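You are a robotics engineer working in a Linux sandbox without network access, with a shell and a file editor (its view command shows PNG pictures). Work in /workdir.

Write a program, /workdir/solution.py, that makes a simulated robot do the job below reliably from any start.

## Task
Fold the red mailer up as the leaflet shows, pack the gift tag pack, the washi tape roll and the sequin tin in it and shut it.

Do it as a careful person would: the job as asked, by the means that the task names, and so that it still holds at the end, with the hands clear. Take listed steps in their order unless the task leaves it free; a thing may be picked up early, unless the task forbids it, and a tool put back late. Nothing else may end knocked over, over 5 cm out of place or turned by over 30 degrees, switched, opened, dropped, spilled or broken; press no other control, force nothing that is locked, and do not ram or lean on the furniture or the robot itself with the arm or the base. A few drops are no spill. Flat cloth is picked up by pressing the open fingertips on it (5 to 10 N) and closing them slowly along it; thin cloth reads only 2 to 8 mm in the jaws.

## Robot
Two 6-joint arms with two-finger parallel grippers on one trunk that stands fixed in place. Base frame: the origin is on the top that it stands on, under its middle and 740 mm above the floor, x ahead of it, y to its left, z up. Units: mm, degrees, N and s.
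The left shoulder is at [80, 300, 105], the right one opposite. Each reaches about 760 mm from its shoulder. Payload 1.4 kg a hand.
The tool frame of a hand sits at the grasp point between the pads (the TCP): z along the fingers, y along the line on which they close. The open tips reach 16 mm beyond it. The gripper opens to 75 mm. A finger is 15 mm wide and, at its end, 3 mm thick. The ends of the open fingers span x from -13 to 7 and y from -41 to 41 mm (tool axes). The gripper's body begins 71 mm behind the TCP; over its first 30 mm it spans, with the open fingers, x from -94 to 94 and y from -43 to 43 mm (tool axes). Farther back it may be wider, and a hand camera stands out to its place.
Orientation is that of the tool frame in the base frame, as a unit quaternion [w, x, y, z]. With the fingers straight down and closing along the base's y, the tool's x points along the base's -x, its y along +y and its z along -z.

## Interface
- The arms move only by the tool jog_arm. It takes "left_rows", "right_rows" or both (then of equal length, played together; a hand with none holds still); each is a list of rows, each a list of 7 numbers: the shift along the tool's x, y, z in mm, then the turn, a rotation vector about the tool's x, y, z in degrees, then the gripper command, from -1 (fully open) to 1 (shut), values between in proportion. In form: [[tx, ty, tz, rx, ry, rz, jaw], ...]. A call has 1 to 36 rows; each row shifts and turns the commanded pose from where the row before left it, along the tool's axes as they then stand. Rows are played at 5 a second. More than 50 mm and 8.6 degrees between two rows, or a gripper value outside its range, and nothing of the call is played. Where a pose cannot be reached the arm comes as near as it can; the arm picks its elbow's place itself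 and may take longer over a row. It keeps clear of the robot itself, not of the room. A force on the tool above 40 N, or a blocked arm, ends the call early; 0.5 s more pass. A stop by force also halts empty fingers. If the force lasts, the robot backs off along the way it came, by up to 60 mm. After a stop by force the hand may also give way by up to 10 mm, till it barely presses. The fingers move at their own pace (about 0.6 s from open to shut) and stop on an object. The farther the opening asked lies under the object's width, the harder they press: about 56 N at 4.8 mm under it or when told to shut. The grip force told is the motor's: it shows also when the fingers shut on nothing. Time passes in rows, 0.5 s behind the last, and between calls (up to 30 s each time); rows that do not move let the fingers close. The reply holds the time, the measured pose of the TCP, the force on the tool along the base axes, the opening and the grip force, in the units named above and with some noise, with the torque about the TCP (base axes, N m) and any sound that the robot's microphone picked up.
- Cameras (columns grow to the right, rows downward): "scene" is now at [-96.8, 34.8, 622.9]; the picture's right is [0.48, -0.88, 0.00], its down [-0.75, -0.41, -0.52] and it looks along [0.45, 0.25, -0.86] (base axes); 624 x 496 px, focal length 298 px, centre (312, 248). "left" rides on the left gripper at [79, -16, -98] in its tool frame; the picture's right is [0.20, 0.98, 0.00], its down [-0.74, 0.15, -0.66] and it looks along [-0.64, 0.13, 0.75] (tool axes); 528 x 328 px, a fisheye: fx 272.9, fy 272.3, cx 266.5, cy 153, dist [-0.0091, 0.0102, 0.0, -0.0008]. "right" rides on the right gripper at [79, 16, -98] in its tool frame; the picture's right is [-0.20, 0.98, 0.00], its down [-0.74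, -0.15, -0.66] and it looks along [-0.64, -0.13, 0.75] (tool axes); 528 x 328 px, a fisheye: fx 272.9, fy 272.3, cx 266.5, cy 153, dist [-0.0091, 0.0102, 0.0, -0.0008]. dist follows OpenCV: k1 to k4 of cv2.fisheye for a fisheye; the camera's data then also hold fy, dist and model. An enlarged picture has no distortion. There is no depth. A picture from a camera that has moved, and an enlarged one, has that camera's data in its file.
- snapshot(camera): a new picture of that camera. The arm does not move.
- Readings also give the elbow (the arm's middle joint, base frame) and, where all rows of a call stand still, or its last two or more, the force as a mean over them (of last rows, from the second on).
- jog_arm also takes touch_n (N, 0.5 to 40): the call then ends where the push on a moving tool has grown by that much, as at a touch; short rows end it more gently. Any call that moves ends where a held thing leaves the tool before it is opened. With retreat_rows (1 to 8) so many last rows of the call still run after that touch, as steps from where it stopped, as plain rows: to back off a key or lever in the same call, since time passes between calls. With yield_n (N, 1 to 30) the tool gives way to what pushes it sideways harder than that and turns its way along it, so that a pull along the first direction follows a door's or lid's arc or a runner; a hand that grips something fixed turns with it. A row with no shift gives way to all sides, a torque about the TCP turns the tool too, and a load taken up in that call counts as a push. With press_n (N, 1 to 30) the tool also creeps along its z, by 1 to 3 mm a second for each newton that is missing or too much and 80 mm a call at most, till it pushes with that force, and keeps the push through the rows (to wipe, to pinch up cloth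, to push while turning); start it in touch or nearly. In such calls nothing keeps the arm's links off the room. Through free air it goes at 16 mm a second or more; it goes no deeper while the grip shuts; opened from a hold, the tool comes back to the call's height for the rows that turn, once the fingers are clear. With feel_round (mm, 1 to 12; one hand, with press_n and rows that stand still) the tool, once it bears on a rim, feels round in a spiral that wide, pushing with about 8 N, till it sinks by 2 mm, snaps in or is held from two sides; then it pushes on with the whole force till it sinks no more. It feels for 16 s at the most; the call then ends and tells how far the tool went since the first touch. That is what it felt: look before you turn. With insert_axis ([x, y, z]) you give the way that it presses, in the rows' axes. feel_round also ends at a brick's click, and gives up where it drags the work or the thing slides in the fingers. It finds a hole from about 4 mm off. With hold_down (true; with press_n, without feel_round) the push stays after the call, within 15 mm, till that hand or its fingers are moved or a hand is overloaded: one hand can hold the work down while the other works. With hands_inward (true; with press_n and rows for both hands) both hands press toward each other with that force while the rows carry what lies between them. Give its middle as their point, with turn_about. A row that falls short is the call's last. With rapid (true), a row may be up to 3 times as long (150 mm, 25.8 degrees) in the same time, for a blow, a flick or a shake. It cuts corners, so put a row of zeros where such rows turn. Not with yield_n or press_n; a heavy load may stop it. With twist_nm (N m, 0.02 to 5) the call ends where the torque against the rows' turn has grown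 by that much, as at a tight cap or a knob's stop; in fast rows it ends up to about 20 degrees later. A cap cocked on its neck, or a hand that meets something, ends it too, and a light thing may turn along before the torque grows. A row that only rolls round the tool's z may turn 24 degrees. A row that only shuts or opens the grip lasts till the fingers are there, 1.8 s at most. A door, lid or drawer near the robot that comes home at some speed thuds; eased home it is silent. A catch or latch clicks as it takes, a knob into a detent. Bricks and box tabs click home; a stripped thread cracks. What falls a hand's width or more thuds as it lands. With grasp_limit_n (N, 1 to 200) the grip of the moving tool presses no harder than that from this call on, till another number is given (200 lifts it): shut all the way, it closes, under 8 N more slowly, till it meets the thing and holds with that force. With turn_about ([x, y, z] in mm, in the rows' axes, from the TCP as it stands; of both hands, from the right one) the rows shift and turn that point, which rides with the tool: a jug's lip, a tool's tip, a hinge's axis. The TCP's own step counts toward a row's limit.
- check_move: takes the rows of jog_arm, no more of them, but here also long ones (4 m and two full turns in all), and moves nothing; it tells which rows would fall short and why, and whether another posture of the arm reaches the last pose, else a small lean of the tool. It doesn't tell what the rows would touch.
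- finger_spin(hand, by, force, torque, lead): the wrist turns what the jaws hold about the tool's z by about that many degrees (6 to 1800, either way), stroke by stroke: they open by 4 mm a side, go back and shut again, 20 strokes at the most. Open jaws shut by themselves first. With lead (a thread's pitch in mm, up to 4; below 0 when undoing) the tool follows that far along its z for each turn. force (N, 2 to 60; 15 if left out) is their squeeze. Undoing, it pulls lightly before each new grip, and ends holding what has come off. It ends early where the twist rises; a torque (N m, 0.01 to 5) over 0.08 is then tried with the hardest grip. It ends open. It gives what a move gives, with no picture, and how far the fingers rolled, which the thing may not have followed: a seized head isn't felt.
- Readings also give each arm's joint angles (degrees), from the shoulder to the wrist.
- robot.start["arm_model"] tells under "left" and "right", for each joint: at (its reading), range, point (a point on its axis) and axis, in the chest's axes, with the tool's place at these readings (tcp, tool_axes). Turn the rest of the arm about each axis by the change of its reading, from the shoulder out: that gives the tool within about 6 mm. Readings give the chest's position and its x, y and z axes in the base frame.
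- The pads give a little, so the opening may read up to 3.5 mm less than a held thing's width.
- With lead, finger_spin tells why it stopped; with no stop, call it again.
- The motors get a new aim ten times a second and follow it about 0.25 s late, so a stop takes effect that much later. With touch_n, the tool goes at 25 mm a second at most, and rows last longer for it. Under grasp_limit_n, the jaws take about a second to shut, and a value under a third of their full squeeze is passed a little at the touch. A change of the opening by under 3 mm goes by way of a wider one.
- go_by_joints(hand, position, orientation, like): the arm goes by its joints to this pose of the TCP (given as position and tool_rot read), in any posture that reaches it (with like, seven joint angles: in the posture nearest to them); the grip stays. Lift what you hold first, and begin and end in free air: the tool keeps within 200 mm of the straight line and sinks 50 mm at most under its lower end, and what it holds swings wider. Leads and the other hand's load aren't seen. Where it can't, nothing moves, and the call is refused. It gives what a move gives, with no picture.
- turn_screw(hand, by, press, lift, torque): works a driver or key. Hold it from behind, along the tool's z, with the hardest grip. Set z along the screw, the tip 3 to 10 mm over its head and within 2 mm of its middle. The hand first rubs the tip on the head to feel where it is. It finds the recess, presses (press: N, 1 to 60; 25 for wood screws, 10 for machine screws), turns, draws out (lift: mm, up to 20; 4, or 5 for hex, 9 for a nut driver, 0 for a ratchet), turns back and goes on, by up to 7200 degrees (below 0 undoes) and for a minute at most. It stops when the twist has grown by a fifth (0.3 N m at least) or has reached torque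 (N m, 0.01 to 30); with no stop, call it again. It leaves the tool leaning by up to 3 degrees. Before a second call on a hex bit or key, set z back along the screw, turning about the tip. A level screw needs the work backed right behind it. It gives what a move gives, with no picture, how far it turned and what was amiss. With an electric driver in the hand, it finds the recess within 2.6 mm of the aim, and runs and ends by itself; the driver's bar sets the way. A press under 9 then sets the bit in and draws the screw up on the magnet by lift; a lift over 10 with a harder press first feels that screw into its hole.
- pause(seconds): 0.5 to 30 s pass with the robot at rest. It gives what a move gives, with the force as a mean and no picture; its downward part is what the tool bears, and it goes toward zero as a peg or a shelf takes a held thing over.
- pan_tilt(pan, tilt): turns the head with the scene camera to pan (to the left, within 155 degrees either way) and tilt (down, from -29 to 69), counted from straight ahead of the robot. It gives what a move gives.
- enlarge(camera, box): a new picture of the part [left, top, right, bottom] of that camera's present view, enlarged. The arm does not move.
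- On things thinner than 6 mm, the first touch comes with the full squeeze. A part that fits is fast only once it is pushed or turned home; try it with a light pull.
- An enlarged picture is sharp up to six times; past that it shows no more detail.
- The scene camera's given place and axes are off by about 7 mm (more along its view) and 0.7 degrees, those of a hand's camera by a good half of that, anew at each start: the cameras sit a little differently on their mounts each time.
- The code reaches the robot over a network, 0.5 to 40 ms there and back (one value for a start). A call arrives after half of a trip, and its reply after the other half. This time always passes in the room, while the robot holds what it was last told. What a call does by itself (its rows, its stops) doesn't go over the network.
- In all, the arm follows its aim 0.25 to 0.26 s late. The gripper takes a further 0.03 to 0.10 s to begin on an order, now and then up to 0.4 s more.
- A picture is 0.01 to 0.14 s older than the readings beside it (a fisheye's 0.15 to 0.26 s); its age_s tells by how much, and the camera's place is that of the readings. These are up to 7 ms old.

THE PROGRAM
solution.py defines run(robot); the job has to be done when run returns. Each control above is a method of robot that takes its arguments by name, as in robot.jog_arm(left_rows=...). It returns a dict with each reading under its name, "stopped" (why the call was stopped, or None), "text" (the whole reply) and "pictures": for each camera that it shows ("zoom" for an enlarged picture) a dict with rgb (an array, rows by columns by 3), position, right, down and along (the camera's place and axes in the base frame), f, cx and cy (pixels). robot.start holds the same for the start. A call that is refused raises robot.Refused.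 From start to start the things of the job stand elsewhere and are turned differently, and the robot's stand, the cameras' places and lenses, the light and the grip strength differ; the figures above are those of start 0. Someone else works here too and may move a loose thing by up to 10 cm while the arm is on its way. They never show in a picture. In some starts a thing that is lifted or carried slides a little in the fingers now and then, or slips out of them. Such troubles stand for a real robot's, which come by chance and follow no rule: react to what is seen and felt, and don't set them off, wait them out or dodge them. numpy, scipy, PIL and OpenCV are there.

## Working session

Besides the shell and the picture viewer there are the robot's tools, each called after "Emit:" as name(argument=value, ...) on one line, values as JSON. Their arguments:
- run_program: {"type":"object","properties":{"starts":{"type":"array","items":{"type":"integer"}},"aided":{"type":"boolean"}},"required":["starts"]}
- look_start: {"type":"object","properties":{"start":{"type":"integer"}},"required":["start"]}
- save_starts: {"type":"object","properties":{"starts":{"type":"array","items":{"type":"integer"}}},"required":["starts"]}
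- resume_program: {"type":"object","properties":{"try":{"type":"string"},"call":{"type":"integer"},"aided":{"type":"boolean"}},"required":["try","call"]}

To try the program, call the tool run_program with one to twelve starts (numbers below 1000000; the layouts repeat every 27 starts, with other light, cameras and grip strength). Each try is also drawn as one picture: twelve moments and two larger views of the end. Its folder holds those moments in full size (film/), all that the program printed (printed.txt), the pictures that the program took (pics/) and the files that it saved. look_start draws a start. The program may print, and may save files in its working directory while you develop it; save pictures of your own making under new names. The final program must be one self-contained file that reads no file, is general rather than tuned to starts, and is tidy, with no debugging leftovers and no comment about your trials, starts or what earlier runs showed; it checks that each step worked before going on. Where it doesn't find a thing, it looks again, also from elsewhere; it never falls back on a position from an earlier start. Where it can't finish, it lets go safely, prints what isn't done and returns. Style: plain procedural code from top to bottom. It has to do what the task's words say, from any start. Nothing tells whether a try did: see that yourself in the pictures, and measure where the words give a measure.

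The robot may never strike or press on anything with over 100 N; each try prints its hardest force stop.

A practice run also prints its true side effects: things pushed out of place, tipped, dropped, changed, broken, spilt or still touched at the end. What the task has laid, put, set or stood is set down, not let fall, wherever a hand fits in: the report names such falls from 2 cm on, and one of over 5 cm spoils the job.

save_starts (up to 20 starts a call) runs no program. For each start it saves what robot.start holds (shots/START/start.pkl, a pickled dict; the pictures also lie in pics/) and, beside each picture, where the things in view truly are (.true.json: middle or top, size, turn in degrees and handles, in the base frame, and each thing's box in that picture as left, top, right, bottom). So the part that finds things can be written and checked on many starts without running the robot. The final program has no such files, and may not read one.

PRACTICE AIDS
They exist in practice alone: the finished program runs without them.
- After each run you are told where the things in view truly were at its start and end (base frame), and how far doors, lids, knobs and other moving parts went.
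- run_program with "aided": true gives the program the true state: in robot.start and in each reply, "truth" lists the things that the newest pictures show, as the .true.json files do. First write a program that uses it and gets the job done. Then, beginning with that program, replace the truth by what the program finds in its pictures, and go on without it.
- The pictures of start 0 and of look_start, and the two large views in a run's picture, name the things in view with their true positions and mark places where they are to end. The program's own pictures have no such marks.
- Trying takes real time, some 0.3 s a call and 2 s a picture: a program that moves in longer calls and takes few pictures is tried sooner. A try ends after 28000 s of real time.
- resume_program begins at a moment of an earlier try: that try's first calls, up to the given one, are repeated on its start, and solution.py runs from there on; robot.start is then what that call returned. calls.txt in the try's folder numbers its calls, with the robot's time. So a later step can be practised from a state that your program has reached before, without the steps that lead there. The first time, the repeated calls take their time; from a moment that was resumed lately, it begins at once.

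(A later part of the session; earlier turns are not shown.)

Emit:
run_program(starts=[7,8,34,35,12,50,32,53,58,59,60,63], aided=true)

```text
start 7: the program ran to its end; ended at 407 s after 188 calls; force stops 0; side effects: none; picture: runs/084_start7/film.png
truly, at the start (base frame, mm): red mailer middle [127.0, 131.0, 2.0], turned -86.0 degrees; gift tag pack middle [245.0, -294.0, 14.0], turned 92.0 degrees; red mailer inside top [131.0, 131.0, 3.0], turned -86.0 degrees; washi tape roll middle [335.0, -295.0, 14.0], turned 89.0 degrees; sequin tin middle [425.0, -296.0, 14.0], turned 89.0 degrees; small kit board middle [335.0, -295.0, 3.0], turned 89.0 degrees; red mailer left lid wing middle [306.0, 255.0, 2.0], turned to 0.0 degrees (shut 90.0, open 0.0); red mailer tuck flap middle [401.0, 150.0, 2.0], turned to -0.0 degrees (shut 90.0, open 0.0); red mailer lid middle [313.0, 144.0, 2.0], turned to -0.0 degrees (shut 90.0, open 0.0); red mailer left back ear middle [211.0, 260.0, 2.0], turned to 0.0 degrees (shut 90.0, open 0.0); mailer leaflet middle [573.0, 134.0, 133.0], turned -99.0 degrees; red mailer back wall middle [221.0, 138.0, 2.0], turned to -0.0 degrees (shut 90.0, open 0.0); red mailer right lid wing middle [321.0, 33.0, 2.0], turned to 0.0 degrees (shut 90.0, open 0.0); red mailer left outer wall middle [118.0, 262.0, 2.0], turned to 0.0 degrees (shut 90.0, open 0.0); red mailer left wall top middle [115.0, 298.0, 2.0], turned to 0.0 degrees (shut 90.0, open 0.0); red mailer left inner wall middle [113.0, 333.0, 2.0], turned to 0.0 degrees (shut 90.0, open 0.0)
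truly, at the end (base frame, mm): red mailer middle [190.0, 36.0, 2.0], turned -128.0 degrees; gift tag pack middle [245.0, -294.0, 14.0], turned 92.0 degrees; red mailer inside top [193.0, 34.0, 3.0], turned -128.0 degrees; washi tape roll middle [335.0, -295.0, 14.0], turned 89.0 degrees; sequin tin middle [425.0, -296.0, 14.0], turned 89.0 degrees; small kit board middle [335.0, -295.0, 3.0], turned 89.0 degrees; red mailer left inner wall middle [314.0, 195.0, 2.0], turned to -0.0 degrees (shut 90.0, open 0.0); red mailer left front ear middle [193.0, 190.0, 7.0], turned to 0.1 degrees (shut 90.0, open 0.0); red mailer left wall top middle [293.0, 168.0, 2.0], turned to 0.0 degrees (shut 90.0, open 0.0); red mailer right lid wing middle [268.0, -167.0, 2.0], turned to 0.1 degrees (shut 90.0, open 0.0); red mailer left outer wall middle [271.0, 139.0, 2.0], turned to 0.1 degrees (shut 90.0, open 0.0); red mailer right back ear middle [187.0, -117.0, 2.0], turned to 0.1 degrees (shut 90.0, open 0.0); red mailer tuck flap middle [406.0, -134.0, 2.0], turned to 0.0 degrees (shut 90.0, open 0.0); red mailer lid middle [336.0, -79.0, 2.0], turned to -0.0 degrees (shut 90.0, open 0.0); red mailer left back ear middle [338.0, 75.0, 2.0], turned to 0.0 degrees (shut 90.0, open 0.0); red mailer front wall middle [116.0, 94.0, 7.0], turned to 10.4 degrees (shut 90.0, open 0.0)
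truly, parts that move: red mailer left lid wing turns from 90 (shut) to 0 (open) degrees: 0 at the start, 0 to 0.1 on the way, 0.1 at the end; red mailer tuck flap turns from 90 (shut) to 0 (open) degrees: -0 at the start, -0 to -0 on the way, 0 at the end; red mailer lid turns from 90 (shut) to 0 (open) degrees: -0 at the start, -0 to -0 on the way, -0 at the end; red mailer left back ear turns from 90 (shut) to 0 (open) degrees: 0 at the start, 0 to 0.1 on the way, 0 at the end; red mailer back wall turns from 90 (shut) to 0 (open) degrees: -0 at the start, -0.3 to -0 on the way, -0 at the end; red mailer right lid wing turns from 90 (shut) to 0 (open) degrees: 0 at the start, 0 to 0.1 on the way, 0.1 at the end; red mailer left outer wall turns from 90 (shut) to 0 (open) degrees: 0 at the start, 0 to 0.3 on the way, 0.1 at the end; red mailer left wall top turns from 90 (shut) to 0 (open) degrees: 0 at the start, 0 to 0 on the way, 0 at the end
NOT DONE raise the front wall

start 8: the program ran to its end; ended at 1140 s after 608 calls; force stops 0; side effects: none; picture: runs/084_start8/film.png
truly, at the start (base frame, mm): red mailer middle [148.0, 90.0, 2.0], turned -77.0 degrees; gift tag pack middle [390.0, -248.0, 14.0], turned -66.0 degrees; red mailer inside top [152.0, 91.0, 3.0], turned -77.0 degrees; washi tape roll middle [306.0, -280.0, 14.0], turned -69.0 degrees; sequin tin middle [222.0, -312.0, 14.0], turned -69.0 degrees; small kit board middle [306.0, -280.0, 3.0], turned -69.0 degrees; red mailer left lid wing middle [306.0, 240.0, 2.0], turned to 0.0 degrees (shut 90.0, open 0.0); red mailer tuck flap middle [417.0, 152.0, 2.0], turned to -0.0 degrees (shut 90.0, open 0.0); red mailer lid middle [330.0, 132.0, 2.0], turned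 to -0.0 degrees (shut 90.0, open 0.0); red mailer left back ear middle [211.0, 230.0, 2.0], turned to 0.0 degrees (shut 90.0, open 0.0); mailer leaflet middle [568.0, 105.0, 133.0], turned -105.0 degrees; red mailer back wall middle [240.0, 111.0, 2.0], turned to -0.0 degrees (shut 90.0, open 0.0); red mailer right lid wing middle [356.0, 24.0, 2.0], turned to 0.0 degrees (shut 90.0, open 0.0); red mailer right inner wall middle [194.0, -107.0, 2.0], turned to 0.0 degrees (shut 90.0, open 0.0); red mailer left outer wall middle [119.0, 218.0, 2.0], turned to 0.0 degrees (shut 90.0, open 0.0); red mailer left wall top middle [111.0, 253.0, 2.0], turned to 0.0 degrees (shut 90.0, open 0.0)
truly, at the end (base frame, mm): red mailer middle [261.0, -11.0, 2.0], turned -113.0 degrees; red mailer inside top [265.0, -13.0, 3.0], turned -113.0 degrees; small kit board middle [316.0, -299.0, 3.0], turned -63.0 degrees; red mailer right wall top middle [225.0, -99.0, 67.0], turned to 82.6 degrees (shut 90.0, open 0.0); red mailer left front ear middle [264.0, 91.0, 35.0], turned to 89.5 degrees (shut 90.0, open 0.0); red mailer left wall top middle [298.0, 77.0, 67.0], turned to 84.1 degrees (shut 90.0, open 0.0); red mailer right outer wall middle [223.0, -102.0, 34.0], turned to 89.6 degrees (shut 90.0, open 0.0); red mailer right inner wall middle [226.0, -95.0, 35.0], turned to 96.7 degrees (shut 90.0, open 0.0); red mailer left outer wall middle [300.0, 80.0, 34.0], turned to 89.6 degrees (shut 90.0, open 0.0); red mailer right lid wing middle [229.0, -91.0, 40.0], turned to 92.4 degrees (shut 90.0, open 0.0); red mailer left inner wall middle [297.0, 73.0, 35.0], turned to 95.2 degrees (shut 90.0, open 0.0); red mailer left lid wing middle [295.0, 67.0, 40.0], turned to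 94.0 degrees (shut 90.0, open 0.0); red mailer right front ear middle [190.0, -84.0, 35.0], turned to 89.5 degrees (shut 90.0, open 0.0); red mailer back wall middle [318.0, -35.0, 34.0], turned to 91.2 degrees (shut 90.0, open 0.0); red mailer lid middle [262.0, -11.0, 64.0], turned to 91.0 degrees (shut 90.0, open 0.0); red mailer front wall middle [202.0, 14.0, 34.0], turned to 84.5 degrees (shut 90.0, open 0.0)
truly, parts that move: red mailer left lid wing turns from 90 (shut) to 0 (open) degrees: 0 at the start, 0 to 163.8 on the way, 94 at the end; red mailer tuck flap turns from 90 (shut) to 0 (open) degrees: -0 at the start, -17 to 126 on the way, 88.5 at the end; red mailer lid turns from 90 (shut) to 0 (open) degrees: -0 at the start, -23.4 to 91.1 on the way, 91 at the end; red mailer left back ear turns from 90 (shut) to 0 (open) degrees: 0 at the start, -28.7 to 147.7 on the way, 89.5 at the end; red mailer back wall turns from 90 (shut) to 0 (open) degrees: -0 at the start, -0.1 to 147.3 on the way, 91.2 at the end; red mailer right lid wing turns from 90 (shut) to 0 (open) degrees: 0 at the start, -2.2 to 162 on the way, 92.4 at the end; red mailer right inner wall turns from 90 (shut) to 0 (open) degrees: 0 at the start, -0.1 to 111.4 on the way, 96.7 at the end; red mailer left outer wall turns from 90 (shut) to 0 (open) degrees: 0 at the start, -0.1 to 90.5 on the way, 89.6 at the end
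setback: the gift tag pack is not under the hand
done

start 34: the program ran to its end; ended at 378 s after 183 calls; force stops 0; side effects: none; picture: runs/084_start34/film.png
truly, at the start (base frame, mm): red mailer middle [127.0, 131.0, 2.0], turned -86.0 degrees; gift tag pack middle [245.0, -294.0, 14.0], turned 92.0 degrees; red mailer inside top [131.0, 131.0, 3.0], turned -86.0 degrees; washi tape roll middle [335.0, -295.0, 14.0], turned 89.0 degrees; sequin tin middle [425.0, -296.0, 14.0], turned 89.0 degrees; small kit board middle [335.0, -295.0, 3.0], turned 89.0 degrees; red mailer left lid wing middle [306.0, 255.0, 2.0], turned to 0.0 degrees (shut 90.0, open 0.0); red mailer tuck flap middle [401.0, 150.0, 2.0], turned to -0.0 degrees (shut 90.0, open 0.0); red mailer lid middle [313.0, 144.0, 2.0], turned to -0.0 degrees (shut 90.0, open 0.0); red mailer left back ear middle [211.0, 260.0, 2.0], turned to 0.0 degrees (shut 90.0, open 0.0); mailer leaflet middle [573.0, 134.0, 133.0], turned -99.0 degrees; red mailer back wall middle [221.0, 138.0, 2.0], turned to -0.0 degrees (shut 90.0, open 0.0); red mailer right lid wing middle [321.0, 33.0, 2.0], turned to 0.0 degrees (shut 90.0, open 0.0); red mailer left outer wall middle [118.0, 262.0, 2.0], turned to 0.0 degrees (shut 90.0, open 0.0); red mailer left wall top middle [115.0, 298.0, 2.0], turned to 0.0 degrees (shut 90.0, open 0.0); red mailer left inner wall middle [113.0, 333.0, 2.0], turned to 0.0 degrees (shut 90.0, open 0.0)
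truly, at the end (base frame, mm): red mailer middle [212.0, 92.0, 2.0], turned -173.0 degrees; gift tag pack middle [245.0, -294.0, 14.0], turned 92.0 degrees; red mailer inside top [212.0, 88.0, 3.0], turned -173.0 degrees; washi tape roll middle [335.0, -295.0, 14.0], turned 89.0 degrees; sequin tin middle [425.0, -296.0, 14.0], turned 89.0 degrees; small kit board middle [335.0, -295.0, 3.0], turned 89.0 degrees; red mailer left front ear middle [323.0, 198.0, 2.0], turned to 0.1 degrees (shut 90.0, open 0.0); red mailer tuck flap middle [244.0, -181.0, 2.0], turned to 0.0 degrees (shut 90.0, open 0.0); red mailer front wall middle [201.0, 185.0, 2.0], turned to 0.0 degrees (shut 90.0, open 0.0); red mailer left outer wall middle [342.0, 107.0, 2.0], turned to 0.0 degrees (shut 90.0, open 0.0); red mailer left wall top middle [378.0, 111.0, 2.0], turned to 0.4 degrees (shut 90.0, open 0.0); red mailer lid middle [233.0, -93.0, 2.0], turned to -0.0 degrees (shut 90.0, open 0.0); red mailer left inner wall middle [413.0, 115.0, 2.0], turned to 0.0 degrees (shut 90.0, open 0.0); red mailer left lid wing middle [344.0, -81.0, 2.0], turned to 0.1 degrees (shut 90.0, open 0.0); red mailer right front ear middle [80.0, 170.0, 2.0], turned to 0.1 degrees (shut 90.0, open 0.0); red mailer right lid wing middle [123.0, -107.0, 2.0], turned to 0.1 degrees (shut 90.0, open 0.0)
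truly, parts that move: red mailer left lid wing turns from 90 (shut) to 0 (open) degrees: 0 at the start, 0 to 0.1 on the way, 0.1 at the end; red mailer tuck flap turns from 90 (shut) to 0 (open) degrees: -0 at the start, -0 to -0 on the way, 0 at the end; red mailer lid turns from 90 (shut) to 0 (open) degrees: -0 at the start, -0 to -0 on the way, -0 at the end; red mailer left back ear turns from 90 (shut) to 0 (open) degrees: 0 at the start, 0 to 0.1 on the way, 0.1 at the end; red mailer back wall turns from 90 (shut) to 0 (open) degrees: -0 at the start, -0 to -0 on the way, 0 at the end; red mailer right lid wing turns from 90 (shut) to 0 (open) degrees: 0 at the start, 0 to 0.1 on the way, 0.1 at the end; red mailer left outer wall turns from 90 (shut) to 0 (open) degrees: 0 at the start, 0 to 0.1 on the way, 0 at the end; red mailer left wall top turns from 90 (shut) to 0 (open) degrees: 0 at the start, 0 to 0.4 on the way, 0.4 at the end
setback: out of reach
setback: out of reach
setback: out of reach
setback: out of reach
setback: out of reach
setback: out of reach
setback: out of reach
NOT DONE raise the front wall

start 35: the program ran to its end; ended at 1043 s after 563 calls; force stops 1, the hardest at 40 N; side effects: none; picture: runs/084_start35/film.png
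truly, at the start (base frame, mm): red mailer middle [148.0, 90.0, 2.0], turned -77.0 degrees; gift tag pack middle [390.0, -248.0, 14.0], turned -66.0 degrees; red mailer inside top [152.0, 91.0, 3.0], turned -77.0 degrees; washi tape roll middle [306.0, -280.0, 14.0], turned -69.0 degrees; sequin tin middle [222.0, -312.0, 14.0], turned -69.0 degrees; small kit board middle [306.0, -280.0, 3.0], turned -69.0 degrees; red mailer left lid wing middle [306.0, 240.0, 2.0], turned to 0.0 degrees (shut 90.0, open 0.0); red mailer tuck flap middle [417.0, 152.0, 2.0], turned to -0.0 degrees (shut 90.0, open 0.0); red mailer lid middle [330.0, 132.0, 2.0], turned to -0.0 degrees (shut 90.0, open 0.0); red mailer left back ear middle [211.0, 230.0, 2.0], turned to 0.0 degrees (shut 90.0, open 0.0); mailer leaflet middle [568.0, 105.0, 133.0], turned -105.0 degrees; red mailer back wall middle [240.0, 111.0, 2.0], turned to -0.0 degrees (shut 90.0, open 0.0); red mailer right lid wing middle [356.0, 24.0, 2.0], turned to 0.0 degrees (shut 90.0, open 0.0); red mailer right inner wall middle [194.0, -107.0, 2.0], turned to 0.0 degrees (shut 90.0, open 0.0); red mailer left outer wall middle [119.0, 218.0, 2.0], turned to 0.0 degrees (shut 90.0, open 0.0); red mailer left wall top middle [111.0, 253.0, 2.0], turned to 0.0 degrees (shut 90.0, open 0.0)
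truly, at the end (base frame, mm): red mailer middle [50.0, 437.0, 63.0], turned -46.0 degrees; gift tag pack middle [276.0, -70.0, 8.0], turned -5.0 degrees; red mailer inside top [52.0, 438.0, 59.0], turned -46.0 degrees; washi tape roll middle [117.0, 409.0, 13.0], turned -68.0 degrees; sequin tin middle [292.0, 242.0, 8.0], turned -52.0 degrees; small kit board middle [309.0, -279.0, 3.0], turned -69.0 degrees; red mailer right front ear middle [138.0, 389.0, 103.0], turned to 89.5 degrees (shut 90.0, open 0.0); red mailer right wall top middle [163.0, 413.0, 69.0], turned to 84.0 degrees (shut 90.0, open 0.0); red mailer right outer wall middle [142.0, 388.0, 66.0], turned to 89.6 degrees (shut 90.0, open 0.0); red mailer right inner wall middle [138.0, 394.0, 66.0], turned to 95.4 degrees (shut 90.0, open 0.0); red mailer right back ear middle [141.0, 392.0, 32.0], turned to 89.5 degrees (shut 90.0, open 0.0); red mailer right lid wing middle [222.0, 448.0, 5.0], turned to 0.4 degrees (shut 90.0, open 0.0); red mailer front wall middle [69.0, 455.0, 130.0], turned to 84.1 degrees (shut 90.0, open 0.0); red mailer back wall middle [78.0, 463.0, 5.0], turned to 90.3 degrees (shut 90.0, open 0.0); red mailer lid middle [144.0, 527.0, 5.0], turned to -8.5 degrees (shut 90.0, open 0.0); red mailer tuck flap middle [208.0, 589.0, 4.0], turned to 7.2 degrees (shut 90.0, open 0.0)
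truly, parts that move: red mailer left lid wing turns from 90 (shut) to 0 (open) degrees: 0 at the start, 0 to 5.1 on the way, 1.3 at the end; red mailer tuck flap turns from 90 (shut) to 0 (open) degrees: -0 at the start, -17.4 to 43.3 on the way, 7.2 at the end; red mailer lid turns from 90 (shut) to 0 (open) degrees: -0 at the start, -21.6 to 11.4 on the way, -8.5 at the end; red mailer left back ear turns from 90 (shut) to 0 (open) degrees: 0 at the start, -28.4 to 150.1 on the way, 89.6 at the end; red mailer back wall turns from 90 (shut) to 0 (open) degrees: -0 at the start, -0.9 to 147.2 on the way, 90.3 at the end; red mailer right lid wing turns from 90 (shut) to 0 (open) degrees: 0 at the start, -4.7 to 2.2 on the way, 0.4 at the end; red mailer right inner wall turns from 90 (shut) to 0 (open) degrees: 0 at the start, 0 to 110.2 on the way, 95.4 at the end; red mailer left outer wall turns from 90 (shut) to 0 (open) degrees: 0 at the start, 0 to 91 on the way, 89.6 at the end
setback: stopped in row 3 (right hand): the force on the tool passed its limit at 40 N (the readings are from after the stop); the commanded pose is now the measured one
setback: row 1 steps farther than a row can; nothing moved
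setback: row 11 steps farther than a row can; nothing moved
setback: out of reach
setback: row 13 steps farther than a row can; nothing moved
NOT DONE fold the lid wings

start 12: the program ran to its end; ended at 457 s after 223 calls; force stops 0; side effects: none; picture: runs/084_start12/film.png
truly, at the start (base frame, mm): red mailer middle [140.0, -163.0, 2.0], turned -30.0 degrees; gift tag pack middle [418.0, -184.0, 14.0], turned 35.0 degrees; red mailer inside top [142.0, -160.0, 3.0], turned -30.0 degrees; washi tape roll middle [465.0, -260.0, 14.0], turned 32.0 degrees; sequin tin middle [513.0, -337.0, 14.0], turned 32.0 degrees; small kit board middle [465.0, -260.0, 3.0], turned 32.0 degrees; red mailer right inner wall middle [316.0, -264.0, 2.0], turned to 0.0 degrees (shut 90.0, open 0.0); red mailer right wall top middle [285.0, -246.0, 2.0], turned to 0.0 degrees (shut 90.0, open 0.0); red mailer right outer wall middle [254.0, -228.0, 2.0], turned to 0.0 degrees (shut 90.0, open 0.0); red mailer right back ear middle [293.0, -144.0, 2.0], turned to 0.0 degrees (shut 90.0, open 0.0); red mailer right front ear middle [201.0, -305.0, 2.0], turned to -0.0 degrees (shut 90.0, open 0.0); mailer leaflet middle [490.0, 124.0, 133.0], turned -48.0 degrees; red mailer right lid wing middle [330.0, -56.0, 2.0], turned to 0.0 degrees (shut 90.0, open 0.0); red mailer tuck flap middle [277.0, 76.0, 2.0], turned to -0.0 degrees (shut 90.0, open 0.0); red mailer back wall middle [187.0, -82.0, 2.0], turned to -0.0 degrees (shut 90.0, open 0.0); red mailer front wall middle [94.0, -245.0, 2.0], turned to 0.0 degrees (shut 90.0, open 0.0)
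truly, at the end (base frame, mm): red mailer middle [56.0, -215.0, 2.0], turned -1.0 degrees; gift tag pack middle [395.0, -223.0, 14.0], turned 44.0 degrees; red mailer inside top [56.0, -211.0, 3.0], turned -1.0 degrees; washi tape roll middle [453.0, -292.0, 14.0], turned 41.0 degrees; sequin tin middle [512.0, -361.0, 14.0], turned 41.0 degrees; red mailer right inner wall middle [258.0, -219.0, 2.0], turned to 0.0 degrees (shut 90.0, open 0.0); red mailer right wall top middle [223.0, -219.0, 2.0], turned to 0.1 degrees (shut 90.0, open 0.0); red mailer right front ear middle [177.0, -310.0, 2.0], turned to 0.0 degrees (shut 90.0, open 0.0); red mailer right outer wall middle [187.0, -218.0, 2.0], turned to 0.0 degrees (shut 90.0, open 0.0); small kit board middle [453.0, -295.0, 3.0], turned 42.0 degrees; red mailer right back ear middle [181.0, -125.0, 2.0], turned to 0.1 degrees (shut 90.0, open 0.0); red mailer front wall middle [54.0, -309.0, 2.0], turned to 0.0 degrees (shut 90.0, open 0.0); red mailer back wall middle [58.0, -121.0, 2.0], turned to -0.0 degrees (shut 90.0, open 0.0); red mailer right lid wing middle [172.0, -30.0, 2.0], turned to 0.0 degrees (shut 90.0, open 0.0); red mailer tuck flap middle [62.0, 60.0, 2.0], turned to -0.2 degrees (shut 90.0, open 0.0); mailer leaflet middle [617.0, -146.0, 133.0], turned -26.0 degrees
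truly, parts that move: red mailer right inner wall turns from 90 (shut) to 0 (open) degrees: 0 at the start, 0 to 0 on the way, 0 at the end; red mailer right wall top turns from 90 (shut) to 0 (open) degrees: 0 at the start, 0 to 0.1 on the way, 0.1 at the end; red mailer right outer wall turns from 90 (shut) to 0 (open) degrees: 0 at the start, 0 to 0 on the way, 0 at the end; red mailer right back ear turns from 90 (shut) to 0 (open) degrees: 0 at the start, 0 to 0.1 on the way, 0.1 at the end; red mailer right front ear turns from 90 (shut) to 0 (open) degrees: -0 at the start, -0 to -0 on the way, 0 at the end; red mailer right lid wing turns from 90 (shut) to 0 (open) degrees: 0 at the start, 0 to 0 on the way, 0 at the end; red mailer tuck flap turns from 90 (shut) to 0 (open) degrees: -0 at the start, -0.2 to -0 on the way, -0.2 at the end; red mailer back wall turns from 90 (shut) to 0 (open) degrees: -0 at the start, -0 to -0 on the way, -0 at the end
setback: out of reach
setback: out of reach
setback: out of reach
setback: out of reach
setback: out of reach
setback: out of reach
setback: out of reach
setback: out of reach
setback: out of reach
NOT DONE raise the front wall

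start 50: the program ran to its end; ended at 941 s after 531 calls; force stops 0; side effects: none; picture: runs/084_start50/film.png
truly, at the start (base frame, mm): red mailer middle [293.0, 93.0, 2.0], turned 53.0 degrees; gift tag pack middle [212.0, 393.0, 14.0], turned 168.0 degrees; red mailer inside top [290.0, 96.0, 3.0], turned 53.0 degrees; washi tape roll middle [235.0, 480.0, 14.0], turned 165.0 degrees; sequin tin middle [258.0, 567.0, 14.0], turned 165.0 degrees; small kit board middle [235.0, 480.0, 3.0], turned 165.0 degrees; red mailer right lid wing middle [212.0, 295.0, 2.0], turned to 0.0 degrees (shut 90.0, open 0.0); red mailer left front ear middle [293.0, -60.0, 2.0], turned to -0.0 degrees (shut 90.0, open 0.0); red mailer tuck flap middle [74.0, 260.0, 2.0], turned to -0.0 degrees (shut 90.0, open 0.0); red mailer left inner wall middle [170.0, -68.0, 2.0], turned to 0.0 degrees (shut 90.0, open 0.0); red mailer right back ear middle [294.0, 247.0, 2.0], turned to 0.0 degrees (shut 90.0, open 0.0); red mailer left wall top middle [192.0, -39.0, 2.0], turned to 0.0 degrees (shut 90.0, open 0.0); red mailer front wall middle [368.0, 36.0, 2.0], turned to 0.0 degrees (shut 90.0, open 0.0); red mailer lid middle [145.0, 206.0, 2.0], turned to -0.0 degrees (shut 90.0, open 0.0); red mailer left outer wall middle [214.0, -11.0, 2.0], turned to 0.0 degrees (shut 90.0, open 0.0); red mailer right inner wall middle [416.0, 254.0, 2.0], turned to 0.0 degrees (shut 90.0, open 0.0)
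truly, at the end (base frame, mm): red mailer middle [258.0, -11.0, 2.0], turned -111.0 degrees; red mailer inside top [262.0, -13.0, 3.0], turned -111.0 degrees; red mailer right wall top middle [224.0, -100.0, 67.0], turned to 81.5 degrees (shut 90.0, open 0.0); red mailer right outer wall middle [223.0, -103.0, 34.0], turned to 89.6 degrees (shut 90.0, open 0.0); small kit board middle [238.0, 482.0, 3.0], turned 166.0 degrees; red mailer left front ear middle [259.0, 91.0, 35.0], turned to 89.6 degrees (shut 90.0, open 0.0); red mailer left wall top middle [293.0, 78.0, 67.0], turned to 83.7 degrees (shut 90.0, open 0.0); red mailer right inner wall middle [225.0, -96.0, 36.0], turned to 97.8 degrees (shut 90.0, open 0.0); red mailer right lid wing middle [228.0, -92.0, 40.0], turned to 91.5 degrees (shut 90.0, open 0.0); red mailer left outer wall middle [294.0, 81.0, 34.0], turned to 89.6 degrees (shut 90.0, open 0.0); red mailer left inner wall middle [291.0, 74.0, 35.0], turned to 95.6 degrees (shut 90.0, open 0.0); red mailer left lid wing middle [289.0, 68.0, 40.0], turned to 94.6 degrees (shut 90.0, open 0.0); red mailer right front ear middle [190.0, -87.0, 35.0], turned to 89.5 degrees (shut 90.0, open 0.0); red mailer back wall middle [315.0, -33.0, 34.0], turned to 91.2 degrees (shut 90.0, open 0.0); red mailer lid middle [259.0, -11.0, 64.0], turned to 91.0 degrees (shut 90.0, open 0.0); red mailer front wall middle [199.0, 12.0, 34.0], turned to 85.7 degrees (shut 90.0, open 0.0)
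truly, parts that move: red mailer right lid wing turns from 90 (shut) to 0 (open) degrees: 0 at the start, -0.2 to 159.9 on the way, 91.5 at the end; red mailer left front ear turns from 90 (shut) to 0 (open) degrees: -0 at the start, -0 to 168 on the way, 89.6 at the end; red mailer tuck flap turns from 90 (shut) to 0 (open) degrees: -0 at the start, -17.4 to 132.3 on the way, 88.5 at the end; red mailer left inner wall turns from 90 (shut) to 0 (open) degrees: 0 at the start, 0 to 103.1 on the way, 95.6 at the end; red mailer right back ear turns from 90 (shut) to 0 (open) degrees: 0 at the start, -27.9 to 159 on the way, 89.6 at the end; red mailer left wall top turns from 90 (shut) to 0 (open) degrees: 0 at the start, 0 to 97.7 on the way, 83.7 at the end; red mailer front wall turns from 90 (shut) to 0 (open) degrees: 0 at the start, 0 to 90.3 on the way, 85.7 at the end; red mailer lid turns from 90 (shut) to 0 (open) degrees: -0 at the start, -14.8 to 91.1 on the way, 91 at the end
done

start 32: the program ran to its end; ended at 949 s after 526 calls; force stops 0; side effects: none; picture: runs/084_start32/film.png
truly, at the start (base frame, mm): red mailer middle [252.0, 156.0, 2.0], turned 66.0 degrees; gift tag pack middle [185.0, 480.0, 14.0], turned -161.0 degrees; red mailer inside top [248.0, 158.0, 3.0], turned 66.0 degrees; washi tape roll middle [161.0, 567.0, 14.0], turned -164.0 degrees; sequin tin middle [137.0, 654.0, 14.0], turned -164.0 degrees; red mailer right front ear middle [387.0, 229.0, 2.0], turned to -0.0 degrees (shut 90.0, open 0.0); red mailer right inner wall middle [335.0, 340.0, 2.0], turned to 0.0 degrees (shut 90.0, open 0.0); red mailer right wall top middle [321.0, 308.0, 2.0], turned to 0.0 degrees (shut 90.0, open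 0.0); red mailer right outer wall middle [306.0, 276.0, 2.0], turned to 0.0 degrees (shut 90.0, open 0.0); red mailer right back ear middle [218.0, 306.0, 2.0], turned to 0.0 degrees (shut 90.0, open 0.0); red mailer front wall middle [337.0, 118.0, 2.0], turned to 0.0 degrees (shut 90.0, open 0.0); red mailer back wall middle [166.0, 195.0, 2.0], turned to -0.0 degrees (shut 90.0, open 0.0); red mailer right lid wing middle [127.0, 335.0, 2.0], turned to 0.0 degrees (shut 90.0, open 0.0); red mailer left front ear middle [286.0, 6.0, 2.0], turned to -0.0 degrees (shut 90.0, open 0.0); red mailer lid middle [82.0, 233.0, 2.0], turned to -0.0 degrees (shut 90.0, open 0.0); red mailer left outer wall middle [198.0, 37.0, 2.0], turned to 0.0 degrees (shut 90.0, open 0.0)
truly, at the end (base frame, mm): red mailer middle [270.0, -15.0, 2.0], turned -114.0 degrees; red mailer inside top [274.0, -17.0, 3.0], turned -114.0 degrees; red mailer right wall top middle [232.0, -102.0, 67.0], turned to 82.8 degrees (shut 90.0, open 0.0); red mailer right outer wall middle [231.0, -105.0, 34.0], turned to 89.6 degrees (shut 90.0, open 0.0); red mailer right inner wall middle [234.0, -99.0, 35.0], turned to 96.5 degrees (shut 90.0, open 0.0); red mailer left front ear middle [274.0, 87.0, 35.0], turned to 89.8 degrees (shut 90.0, open 0.0); red mailer right lid wing middle [236.0, -94.0, 40.0], turned to 93.1 degrees (shut 90.0, open 0.0); red mailer left wall top middle [308.0, 72.0, 67.0], turned to 83.4 degrees (shut 90.0, open 0.0); red mailer left outer wall middle [310.0, 75.0, 34.0], turned to 89.6 degrees (shut 90.0, open 0.0); red mailer left inner wall middle [307.0, 69.0, 35.0], turned to 95.9 degrees (shut 90.0, open 0.0); red mailer left lid wing middle [305.0, 63.0,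 40.0], turned to 92.9 degrees (shut 90.0, open 0.0); red mailer right front ear middle [198.0, -87.0, 35.0], turned to 89.6 degrees (shut 90.0, open 0.0); red mailer back wall middle [326.0, -39.0, 34.0], turned to 91.2 degrees (shut 90.0, open 0.0); red mailer lid middle [270.0, -15.0, 64.0], turned to 91.0 degrees (shut 90.0, open 0.0); red mailer front wall middle [211.0, 11.0, 34.0], turned to 83.9 degrees (shut 90.0, open 0.0); red mailer tuck flap middle [216.0, 8.0, 33.0], turned to 88.5 degrees (shut 90.0, open 0.0)
truly, parts that move: red mailer right front ear turns from 90 (shut) to 0 (open) degrees: -0 at the start, -0 to 166.7 on the way, 89.6 at the end; red mailer right inner wall turns from 90 (shut) to 0 (open) degrees: 0 at the start, -0.1 to 110.8 on the way, 96.5 at the end; red mailer right wall top turns from 90 (shut) to 0 (open) degrees: 0 at the start, -0.1 to 98.4 on the way, 82.8 at the end; red mailer right outer wall turns from 90 (shut) to 0 (open) degrees: 0 at the start, 0 to 90.6 on the way, 89.6 at the end; red mailer right back ear turns from 90 (shut) to 0 (open) degrees: 0 at the start, -25.1 to 148.9 on the way, 89.6 at the end; red mailer front wall turns from 90 (shut) to 0 (open) degrees: 0 at the start, 0 to 90.3 on the way, 83.9 at the end; red mailer back wall turns from 90 (shut) to 0 (open) degrees: -0 at the start, -0.1 to 145.5 on the way, 91.2 at the end; red mailer right lid wing turns from 90 (shut) to 0 (open) degrees: 0 at the start, 0 to 160.5 on the way, 93.1 at the end
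done

start 53: the program ran to its end; ended at 906 s after 502 calls; force stops 0; side effects: none; picture: runs/084_start53/film.png
truly, at the start (base frame, mm): red mailer middle [212.0, 82.0, 2.0], turned 102.0 degrees; gift tag pack middle [173.0, 612.0, 14.0], turned -42.0 degrees; red mailer inside top [208.0, 81.0, 3.0], turned 102.0 degrees; washi tape roll middle [109.0, 549.0, 14.0], turned -45.0 degrees; sequin tin middle [45.0, 486.0, 14.0], turned -45.0 degrees; red mailer right front ear middle [276.0, 221.0, 2.0], turned to -0.0 degrees (shut 90.0, open 0.0); red mailer front wall middle [304.0, 102.0, 2.0], turned to 0.0 degrees (shut 90.0, open 0.0); red mailer right wall top middle [176.0, 245.0, 2.0], turned to 0.0 degrees (shut 90.0, open 0.0); red mailer right inner wall middle [169.0, 280.0, 2.0], turned to 0.0 degrees (shut 90.0, open 0.0); red mailer right outer wall middle [184.0, 210.0, 2.0], turned to 0.0 degrees (shut 90.0, open 0.0); red mailer left inner wall middle [255.0, -115.0, 2.0], turned to 0.0 degrees (shut 90.0, open 0.0); red mailer left wall top middle [248.0, -81.0, 2.0], turned to 0.0 degrees (shut 90.0, open 0.0); red mailer left front ear middle [329.0, -18.0, 2.0], turned to -0.0 degrees (shut 90.0, open 0.0); red mailer left outer wall middle [240.0, -46.0, 2.0], turned to 0.0 degrees (shut 90.0, open 0.0); red mailer right back ear middle [95.0, 182.0, 2.0], turned to 0.0 degrees (shut 90.0, open 0.0); red mailer left back ear middle [147.0, -57.0, 2.0], turned to 0.0 degrees (shut 90.0, open 0.0)
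truly, at the end (base frame, mm): red mailer middle [277.0, -8.0, 2.0], turned -111.0 degrees; red mailer inside top [281.0, -10.0, 3.0], turned -111.0 degrees; red mailer right wall top middle [243.0, -97.0, 67.0], turned to 84.2 degrees (shut 90.0, open 0.0); red mailer left front ear middle [277.0, 94.0, 35.0], turned to 89.5 degrees (shut 90.0, open 0.0); red mailer left wall top middle [311.0, 80.0, 67.0], turned to 82.1 degrees (shut 90.0, open 0.0); red mailer right outer wall middle [242.0, -100.0, 34.0], turned to 89.6 degrees (shut 90.0, open 0.0); red mailer right inner wall middle [244.0, -94.0, 35.0], turned to 95.1 degrees (shut 90.0, open 0.0); red mailer left outer wall middle [313.0, 83.0, 34.0], turned to 89.6 degrees (shut 90.0, open 0.0); red mailer right lid wing middle [247.0, -89.0, 40.0], turned to 92.8 degrees (shut 90.0, open 0.0); red mailer left inner wall middle [310.0, 77.0, 35.0], turned to 97.2 degrees (shut 90.0, open 0.0); red mailer left lid wing middle [308.0, 71.0, 40.0], turned to 93.1 degrees (shut 90.0, open 0.0); red mailer right front ear middle [209.0, -84.0, 35.0], turned to 89.5 degrees (shut 90.0, open 0.0); red mailer back wall middle [334.0, -30.0, 34.0], turned to 91.2 degrees (shut 90.0, open 0.0); red mailer lid middle [277.0, -9.0, 64.0], turned to 91.0 degrees (shut 90.0, open 0.0); red mailer front wall middle [217.0, 15.0, 34.0], turned to 85.1 degrees (shut 90.0, open 0.0); red mailer tuck flap middle [222.0, 13.0, 33.0], turned to 88.5 degrees (shut 90.0, open 0.0)
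truly, parts that move: red mailer right front ear turns from 90 (shut) to 0 (open) degrees: -0 at the start, -0 to 167.3 on the way, 89.5 at the end; red mailer front wall turns from 90 (shut) to 0 (open) degrees: 0 at the start, 0 to 90.7 on the way, 85.1 at the end; red mailer right wall top turns from 90 (shut) to 0 (open) degrees: 0 at the start, 0 to 99.2 on the way, 84.2 at the end; red mailer right inner wall turns from 90 (shut) to 0 (open) degrees: 0 at the start, 0 to 105.1 on the way, 95.1 at the end; red mailer right outer wall turns from 90 (shut) to 0 (open) degrees: 0 at the start, 0 to 90.6 on the way, 89.6 at the end; red mailer left inner wall turns from 90 (shut) to 0 (open) degrees: 0 at the start, 0 to 109.9 on the way, 97.2 at the end; red mailer left wall top turns from 90 (shut) to 0 (open) degrees: 0 at the start, 0 to 98.7 on the way, 82.1 at the end; red mailer left front ear turns from 90 (shut) to 0 (open) degrees: -0 at the start, -0 to 165.3 on the way, 89.5 at the end
done

start 58: the program ran to its end; ended at 999 s after 552 calls; force stops 1, the hardest at 40 N; side effects: none; picture: runs/084_start58/film.png
truly, at the start (base frame, mm): red mailer middle [290.0, 143.0, 2.0], turned 64.0 degrees; gift tag pack middle [172.0, 461.0, 14.0], turned -135.0 degrees; red mailer inside top [286.0, 144.0, 3.0], turned 64.0 degrees; washi tape roll middle [112.0, 528.0, 14.0], turned -138.0 degrees; sequin tin middle [52.0, 595.0, 14.0], turned -138.0 degrees; red mailer right inner wall middle [377.0, 325.0, 2.0], turned to 0.0 degrees (shut 90.0, open 0.0); red mailer right wall top middle [361.0, 293.0, 2.0], turned to 0.0 degrees (shut 90.0, open 0.0); red mailer right outer wall middle [346.0, 261.0, 2.0], turned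 to 0.0 degrees (shut 90.0, open 0.0); red mailer right front ear middle [426.0, 213.0, 2.0], turned to -0.0 degrees (shut 90.0, open 0.0); red mailer right back ear middle [259.0, 293.0, 2.0], turned to 0.0 degrees (shut 90.0, open 0.0); red mailer front wall middle [374.0, 102.0, 2.0], turned to 0.0 degrees (shut 90.0, open 0.0); red mailer back wall middle [205.0, 183.0, 2.0], turned to -0.0 degrees (shut 90.0, open 0.0); red mailer right lid wing middle [169.0, 324.0, 2.0], turned to 0.0 degrees (shut 90.0, open 0.0); red mailer lid middle [121.0, 223.0, 2.0], turned to -0.0 degrees (shut 90.0, open 0.0); red mailer left front ear middle [321.0, -8.0, 2.0], turned to -0.0 degrees (shut 90.0, open 0.0); red mailer left outer wall middle [233.0, 24.0, 2.0], turned to 0.0 degrees (shut 90.0, open 0.0)
truly, at the end (base frame, mm): red mailer middle [268.0, -17.0, 2.0], turned -114.0 degrees; red mailer inside top [271.0, -19.0, 3.0], turned -114.0 degrees; red mailer right wall top middle [229.0, -104.0, 67.0], turned to 77.8 degrees (shut 90.0, open 0.0); red mailer right outer wall middle [228.0, -107.0, 34.0], turned to 89.7 degrees (shut 90.0, open 0.0); red mailer left front ear middle [272.0, 85.0, 36.0], turned to 89.9 degrees (shut 90.0, open 0.0); red mailer left wall top middle [306.0, 70.0, 67.0], turned to 81.5 degrees (shut 90.0, open 0.0); red mailer right inner wall middle [230.0, -101.0, 36.0], turned to 101.4 degrees (shut 90.0, open 0.0); red mailer right lid wing middle [233.0, -95.0, 40.0], turned to 93.4 degrees (shut 90.0, open 0.0); red mailer left outer wall middle [308.0, 73.0, 34.0], turned to 89.6 degrees (shut 90.0, open 0.0); red mailer left inner wall middle [305.0, 66.0, 36.0], turned to 97.8 degrees (shut 90.0, open 0.0); red mailer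 left lid wing middle [303.0, 62.0, 40.0], turned to 90.7 degrees (shut 90.0, open 0.0); red mailer right front ear middle [195.0, -89.0, 36.0], turned to 89.6 degrees (shut 90.0, open 0.0); red mailer back wall middle [323.0, -42.0, 34.0], turned to 91.1 degrees (shut 90.0, open 0.0); red mailer lid middle [268.0, -17.0, 64.0], turned to 91.0 degrees (shut 90.0, open 0.0); red mailer front wall middle [208.0, 9.0, 34.0], turned to 83.7 degrees (shut 90.0, open 0.0); red mailer tuck flap middle [214.0, 7.0, 33.0], turned to 88.4 degrees (shut 90.0, open 0.0)
truly, parts that move: red mailer right inner wall turns from 90 (shut) to 0 (open) degrees: 0 at the start, 0 to 111.9 on the way, 101.4 at the end; red mailer right wall top turns from 90 (shut) to 0 (open) degrees: 0 at the start, 0 to 98.5 on the way, 77.8 at the end; red mailer right outer wall turns from 90 (shut) to 0 (open) degrees: 0 at the start, 0 to 90.6 on the way, 89.7 at the end; red mailer right front ear turns from 90 (shut) to 0 (open) degrees: -0 at the start, -0 to 166.9 on the way, 89.6 at the end; red mailer right back ear turns from 90 (shut) to 0 (open) degrees: 0 at the start, -25.3 to 155.4 on the way, 89.6 at the end; red mailer front wall turns from 90 (shut) to 0 (open) degrees: 0 at the start, 0 to 91.2 on the way, 83.7 at the end; red mailer back wall turns from 90 (shut) to 0 (open) degrees: -0 at the start, -0.1 to 145.6 on the way, 91.1 at the end; red mailer right lid wing turns from 90 (shut) to 0 (open) degrees: 0 at the start, -0.2 to 163.8 on the way, 93.4 at the end
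setback: stopped in row 1 (right hand): the force on the tool passed its limit at 40 N (the readings are from after the stop); the commanded pose is now the measured one
done

start 59: the program ran to its end; ended at 918 s after 513 calls; force stops 0; side effects: none; picture: runs/084_start59/film.png
truly, at the start (base frame, mm): red mailer middle [252.0, 156.0, 2.0], turned 66.0 degrees; gift tag pack middle [185.0, 480.0, 14.0], turned -161.0 degrees; red mailer inside top [248.0, 158.0, 3.0], turned 66.0 degrees; washi tape roll middle [161.0, 567.0, 14.0], turned -164.0 degrees; sequin tin middle [137.0, 654.0, 14.0], turned -164.0 degrees; red mailer right front ear middle [387.0, 229.0, 2.0], turned to -0.0 degrees (shut 90.0, open 0.0); red mailer right inner wall middle [335.0, 340.0, 2.0], turned to 0.0 degrees (shut 90.0, open 0.0); red mailer right wall top middle [321.0, 308.0, 2.0], turned to 0.0 degrees (shut 90.0, open 0.0); red mailer right outer wall middle [306.0, 276.0, 2.0], turned to 0.0 degrees (shut 90.0, open 0.0); red mailer right back ear middle [218.0, 306.0, 2.0], turned to 0.0 degrees (shut 90.0, open 0.0); red mailer front wall middle [337.0, 118.0, 2.0], turned to 0.0 degrees (shut 90.0, open 0.0); red mailer back wall middle [166.0, 195.0, 2.0], turned to -0.0 degrees (shut 90.0, open 0.0); red mailer right lid wing middle [127.0, 335.0, 2.0], turned to 0.0 degrees (shut 90.0, open 0.0); red mailer left front ear middle [286.0, 6.0, 2.0], turned to -0.0 degrees (shut 90.0, open 0.0); red mailer lid middle [82.0, 233.0, 2.0], turned to -0.0 degrees (shut 90.0, open 0.0); red mailer left outer wall middle [198.0, 37.0, 2.0], turned to 0.0 degrees (shut 90.0, open 0.0)
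truly, at the end (base frame, mm): red mailer middle [269.0, -15.0, 2.0], turned -111.0 degrees; red mailer inside top [273.0, -17.0, 3.0], turned -111.0 degrees; red mailer right wall top middle [235.0, -104.0, 67.0], turned to 83.5 degrees (shut 90.0, open 0.0); red mailer right outer wall middle [234.0, -107.0, 34.0], turned to 89.6 degrees (shut 90.0, open 0.0); red mailer right inner wall middle [236.0, -100.0, 35.0], turned to 95.9 degrees (shut 90.0, open 0.0); red mailer right lid wing middle [238.0, -96.0, 40.0], turned to 89.6 degrees (shut 90.0, open 0.0); red mailer left front ear middle [269.0, 87.0, 35.0], turned to 89.7 degrees (shut 90.0, open 0.0); red mailer left wall top middle [304.0, 74.0, 67.0], turned to 83.0 degrees (shut 90.0, open 0.0); red mailer left outer wall middle [305.0, 77.0, 34.0], turned to 89.6 degrees (shut 90.0, open 0.0); red mailer left inner wall middle [303.0, 70.0, 35.0], turned to 96.3 degrees (shut 90.0, open 0.0); red mailer right front ear middle [200.0, -90.0, 35.0], turned to 89.8 degrees (shut 90.0, open 0.0); red mailer left lid wing middle [301.0, 64.0, 40.0], turned to 94.2 degrees (shut 90.0, open 0.0); red mailer back wall middle [326.0, -37.0, 34.0], turned to 91.2 degrees (shut 90.0, open 0.0); red mailer lid middle [270.0, -15.0, 65.0], turned to 90.7 degrees (shut 90.0, open 0.0); red mailer front wall middle [209.0, 9.0, 34.0], turned to 83.9 degrees (shut 90.0, open 0.0); red mailer tuck flap middle [214.0, 6.0, 34.0], turned to 88.8 degrees (shut 90.0, open 0.0)
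truly, parts that move: red mailer right front ear turns from 90 (shut) to 0 (open) degrees: -0 at the start, -0 to 165.7 on the way, 89.8 at the end; red mailer right inner wall turns from 90 (shut) to 0 (open) degrees: 0 at the start, 0 to 111.6 on the way, 95.9 at the end; red mailer right wall top turns from 90 (shut) to 0 (open) degrees: 0 at the start, -0.1 to 98.4 on the way, 83.5 at the end; red mailer right outer wall turns from 90 (shut) to 0 (open) degrees: 0 at the start, 0 to 90.6 on the way, 89.6 at the end; red mailer right back ear turns from 90 (shut) to 0 (open) degrees: 0 at the start, -25 to 152.4 on the way, 89.6 at the end; red mailer front wall turns from 90 (shut) to 0 (open) degrees: 0 at the start, 0 to 90.8 on the way, 83.9 at the end; red mailer back wall turns from 90 (shut) to 0 (open) degrees: -0 at the start, -0.1 to 145.6 on the way, 91.2 at the end; red mailer right lid wing turns from 90 (shut) to 0 (open) degrees: 0 at the start, -0.3 to 159.8 on the way, 89.6 at the end
done

start 60: the program ran to its end; ended at 1068 s after 598 calls; force stops 0; side effects: none; picture: runs/084_start60/film.png
truly, at the start (base frame, mm): red mailer middle [210.0, 149.0, 2.0], turned 104.0 degrees; gift tag pack middle [-16.0, 666.0, 14.0], turned 34.0 degrees; red mailer inside top [206.0, 148.0, 3.0], turned 104.0 degrees; washi tape roll middle [30.0, 589.0, 14.0], turned 31.0 degrees; sequin tin middle [76.0, 512.0, 14.0], turned 31.0 degrees; red mailer right front ear middle [271.0, 290.0, 2.0], turned to -0.0 degrees (shut 90.0, open 0.0); red mailer front wall middle [301.0, 171.0, 2.0], turned to 0.0 degrees (shut 90.0, open 0.0); red mailer right outer wall middle [179.0, 276.0, 2.0], turned to 0.0 degrees (shut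 90.0, open 0.0); red mailer right wall top middle [170.0, 311.0, 2.0], turned to 0.0 degrees (shut 90.0, open 0.0); red mailer right inner wall middle [162.0, 345.0, 2.0], turned to 0.0 degrees (shut 90.0, open 0.0); red mailer left front ear middle [329.0, 52.0, 2.0], turned to -0.0 degrees (shut 90.0, open 0.0); red mailer left inner wall middle [257.0, -48.0, 2.0], turned to 0.0 degrees (shut 90.0, open 0.0); red mailer right back ear middle [91.0, 246.0, 2.0], turned to 0.0 degrees (shut 90.0, open 0.0); red mailer left outer wall middle [241.0, 22.0, 2.0], turned to 0.0 degrees (shut 90.0, open 0.0); red mailer left wall top middle [249.0, -13.0, 2.0], turned to 0.0 degrees (shut 90.0, open 0.0); red mailer back wall middle [118.0, 127.0, 2.0], turned to -0.0 degrees (shut 90.0, open 0.0)
truly, at the end (base frame, mm): red mailer middle [279.0, 21.0, 2.0], turned -90.0 degrees; gift tag pack middle [-16.0, 666.0, 14.0], turned 34.0 degrees; red mailer inside top [283.0, 21.0, 3.0], turned -90.0 degrees; washi tape roll middle [30.0, 589.0, 14.0], turned 31.0 degrees; sequin tin middle [76.0, 512.0, 14.0], turned 31.0 degrees; red mailer left inner wall middle [278.0, 223.0, 2.0], turned to -0.0 degrees (shut 90.0, open 0.0); red mailer left wall top middle [278.0, 188.0, 2.0], turned to -0.0 degrees (shut 90.0, open 0.0); red mailer right wall top middle [280.0, -128.0, 47.0], turned to 11.8 degrees (shut 90.0, open 0.0); red mailer right inner wall middle [280.0, -116.0, 78.0], turned to 65.2 degrees (shut 90.0, open 0.0); red mailer left lid wing middle [357.0, 133.0, 126.0], turned to 0.1 degrees (shut 90.0, open 0.0); red mailer left outer wall middle [278.0, 152.0, 2.0], turned to 0.0 degrees (shut 90.0, open 0.0); red mailer left front ear middle [220.0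, 117.0, 43.0], turned to 87.2 degrees (shut 90.0, open 0.0); red mailer left back ear middle [317.0, 119.0, 36.0], turned to 84.9 degrees (shut 90.0, open 0.0); red mailer right outer wall middle [280.0, -102.0, 23.0], turned to 40.7 degrees (shut 90.0, open 0.0); red mailer right lid wing middle [351.0, -88.0, 127.0], turned to 18.7 degrees (shut 90.0, open 0.0); red mailer right front ear middle [222.0, -76.0, 43.0], turned to 86.0 degrees (shut 90.0, open 0.0)
truly, parts that move: red mailer right front ear turns from 90 (shut) to 0 (open) degrees: -0 at the start, -0 to 167.3 on the way, 86 at the end; red mailer front wall turns from 90 (shut) to 0 (open) degrees: 0 at the start, 0 to 92.2 on the way, 53.5 at the end; red mailer right outer wall turns from 90 (shut) to 0 (open) degrees: 0 at the start, 0 to 90.5 on the way, 40.7 at the end; red mailer right wall top turns from 90 (shut) to 0 (open) degrees: 0 at the start, -7.1 to 76.7 on the way, 11.8 at the end; red mailer right inner wall turns from 90 (shut) to 0 (open) degrees: 0 at the start, 0 to 125.5 on the way, 65.2 at the end; red mailer left front ear turns from 90 (shut) to 0 (open) degrees: -0 at the start, -0 to 164.7 on the way, 87.2 at the end; red mailer left inner wall turns from 90 (shut) to 0 (open) degrees: 0 at the start, 0 to 0 on the way, -0 at the end; red mailer right back ear turns from 90 (shut) to 0 (open) degrees: 0 at the start, -36.4 to 154.3 on the way, 85.4 at the end
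NOT DONE lock a side wall

start 63: the program ran to its end; ended at 932 s after 517 calls; force stops 0; side effects: none; picture: runs/084_start63/film.png
truly, at the start (base frame, mm): red mailer middle [240.0, 153.0, 2.0], turned 60.0 degrees; gift tag pack middle [138.0, 610.0, 14.0], turned -33.0 degrees; red mailer inside top [236.0, 155.0, 3.0], turned 60.0 degrees; washi tape roll middle [85.0, 537.0, 14.0], turned -36.0 degrees; sequin tin middle [32.0, 464.0, 14.0], turned -36.0 degrees; red mailer right inner wall middle [341.0, 329.0, 2.0], turned to 0.0 degrees (shut 90.0, open 0.0); red mailer right wall top middle [323.0, 298.0, 2.0], turned to 0.0 degrees (shut 90.0, open 0.0); red mailer right front ear middle [381.0, 213.0, 2.0], turned to -0.0 degrees (shut 90.0, open 0.0); red mailer right outer wall middle [305.0, 267.0, 2.0], turned to 0.0 degrees (shut 90.0, open 0.0); red mailer right back ear middle [220.0, 306.0, 2.0], turned to 0.0 degrees (shut 90.0, open 0.0); red mailer front wall middle [321.0, 107.0, 2.0], turned to 0.0 degrees (shut 90.0, open 0.0); red mailer back wall middle [158.0, 200.0, 2.0], turned to -0.0 degrees (shut 90.0, open 0.0); red mailer right lid wing middle [133.0, 343.0, 2.0], turned to 0.0 degrees (shut 90.0, open 0.0); red mailer lid middle [78.0, 246.0, 2.0], turned to -0.0 degrees (shut 90.0, open 0.0); red mailer left front ear middle [259.0, 1.0, 2.0], turned to -0.0 degrees (shut 90.0, open 0.0); red mailer left outer wall middle [174.0, 40.0, 2.0], turned to 0.0 degrees (shut 90.0, open 0.0)
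truly, at the end (base frame, mm): red mailer middle [273.0, -9.0, 2.0], turned -112.0 degrees; red mailer inside top [277.0, -11.0, 3.0], turned -112.0 degrees; red mailer right wall top middle [237.0, -97.0, 67.0], turned to 81.9 degrees (shut 90.0, open 0.0); red mailer right outer wall middle [235.0, -100.0, 34.0], turned to 89.6 degrees (shut 90.0, open 0.0); red mailer left front ear middle [275.0, 93.0, 36.0], turned to 89.5 degrees (shut 90.0, open 0.0); red mailer left wall top middle [309.0, 79.0, 67.0], turned to 80.6 degrees (shut 90.0, open 0.0); red mailer right inner wall middle [238.0, -94.0, 35.0], turned to 97.4 degrees (shut 90.0, open 0.0); red mailer right lid wing middle [240.0, -89.0, 40.0], turned to 92.1 degrees (shut 90.0, open 0.0); red mailer left outer wall middle [311.0, 82.0, 34.0], turned to 89.6 degrees (shut 90.0, open 0.0); red mailer left inner wall middle [308.0, 75.0, 36.0], turned to 98.7 degrees (shut 90.0, open 0.0); red mailer left lid wing middle [306.0, 70.0, 40.0], turned to 93.0 degrees (shut 90.0, open 0.0); red mailer right front ear middle [202.0, -83.0, 36.0], turned to 89.8 degrees (shut 90.0, open 0.0); red mailer back wall middle [329.0, -32.0, 34.0], turned to 91.2 degrees (shut 90.0, open 0.0); red mailer lid middle [273.0, -9.0, 64.0], turned to 90.9 degrees (shut 90.0, open 0.0); red mailer front wall middle [213.0, 16.0, 34.0], turned to 83.8 degrees (shut 90.0, open 0.0); red mailer tuck flap middle [218.0, 14.0, 33.0], turned to 88.5 degrees (shut 90.0, open 0.0)
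truly, parts that move: red mailer right inner wall turns from 90 (shut) to 0 (open) degrees: 0 at the start, -0.1 to 112.3 on the way, 97.4 at the end; red mailer right wall top turns from 90 (shut) to 0 (open) degrees: 0 at the start, -0.1 to 98.8 on the way, 81.9 at the end; red mailer right front ear turns from 90 (shut) to 0 (open) degrees: -0 at the start, -0 to 165 on the way, 89.8 at the end; red mailer right outer wall turns from 90 (shut) to 0 (open) degrees: 0 at the start, -0.5 to 90.5 on the way, 89.6 at the end; red mailer right back ear turns from 90 (shut) to 0 (open) degrees: 0 at the start, -26.7 to 152.1 on the way, 89.6 at the end; red mailer front wall turns from 90 (shut) to 0 (open) degrees: 0 at the start, 0 to 90.7 on the way, 83.8 at the end; red mailer back wall turns from 90 (shut) to 0 (open) degrees: -0 at the start, -0.2 to 146 on the way, 91.2 at the end; red mailer right lid wing turns from 90 (shut) to 0 (open) degrees: 0 at the start, -0.1 to 159.5 on the way, 92.1 at the end
done
```

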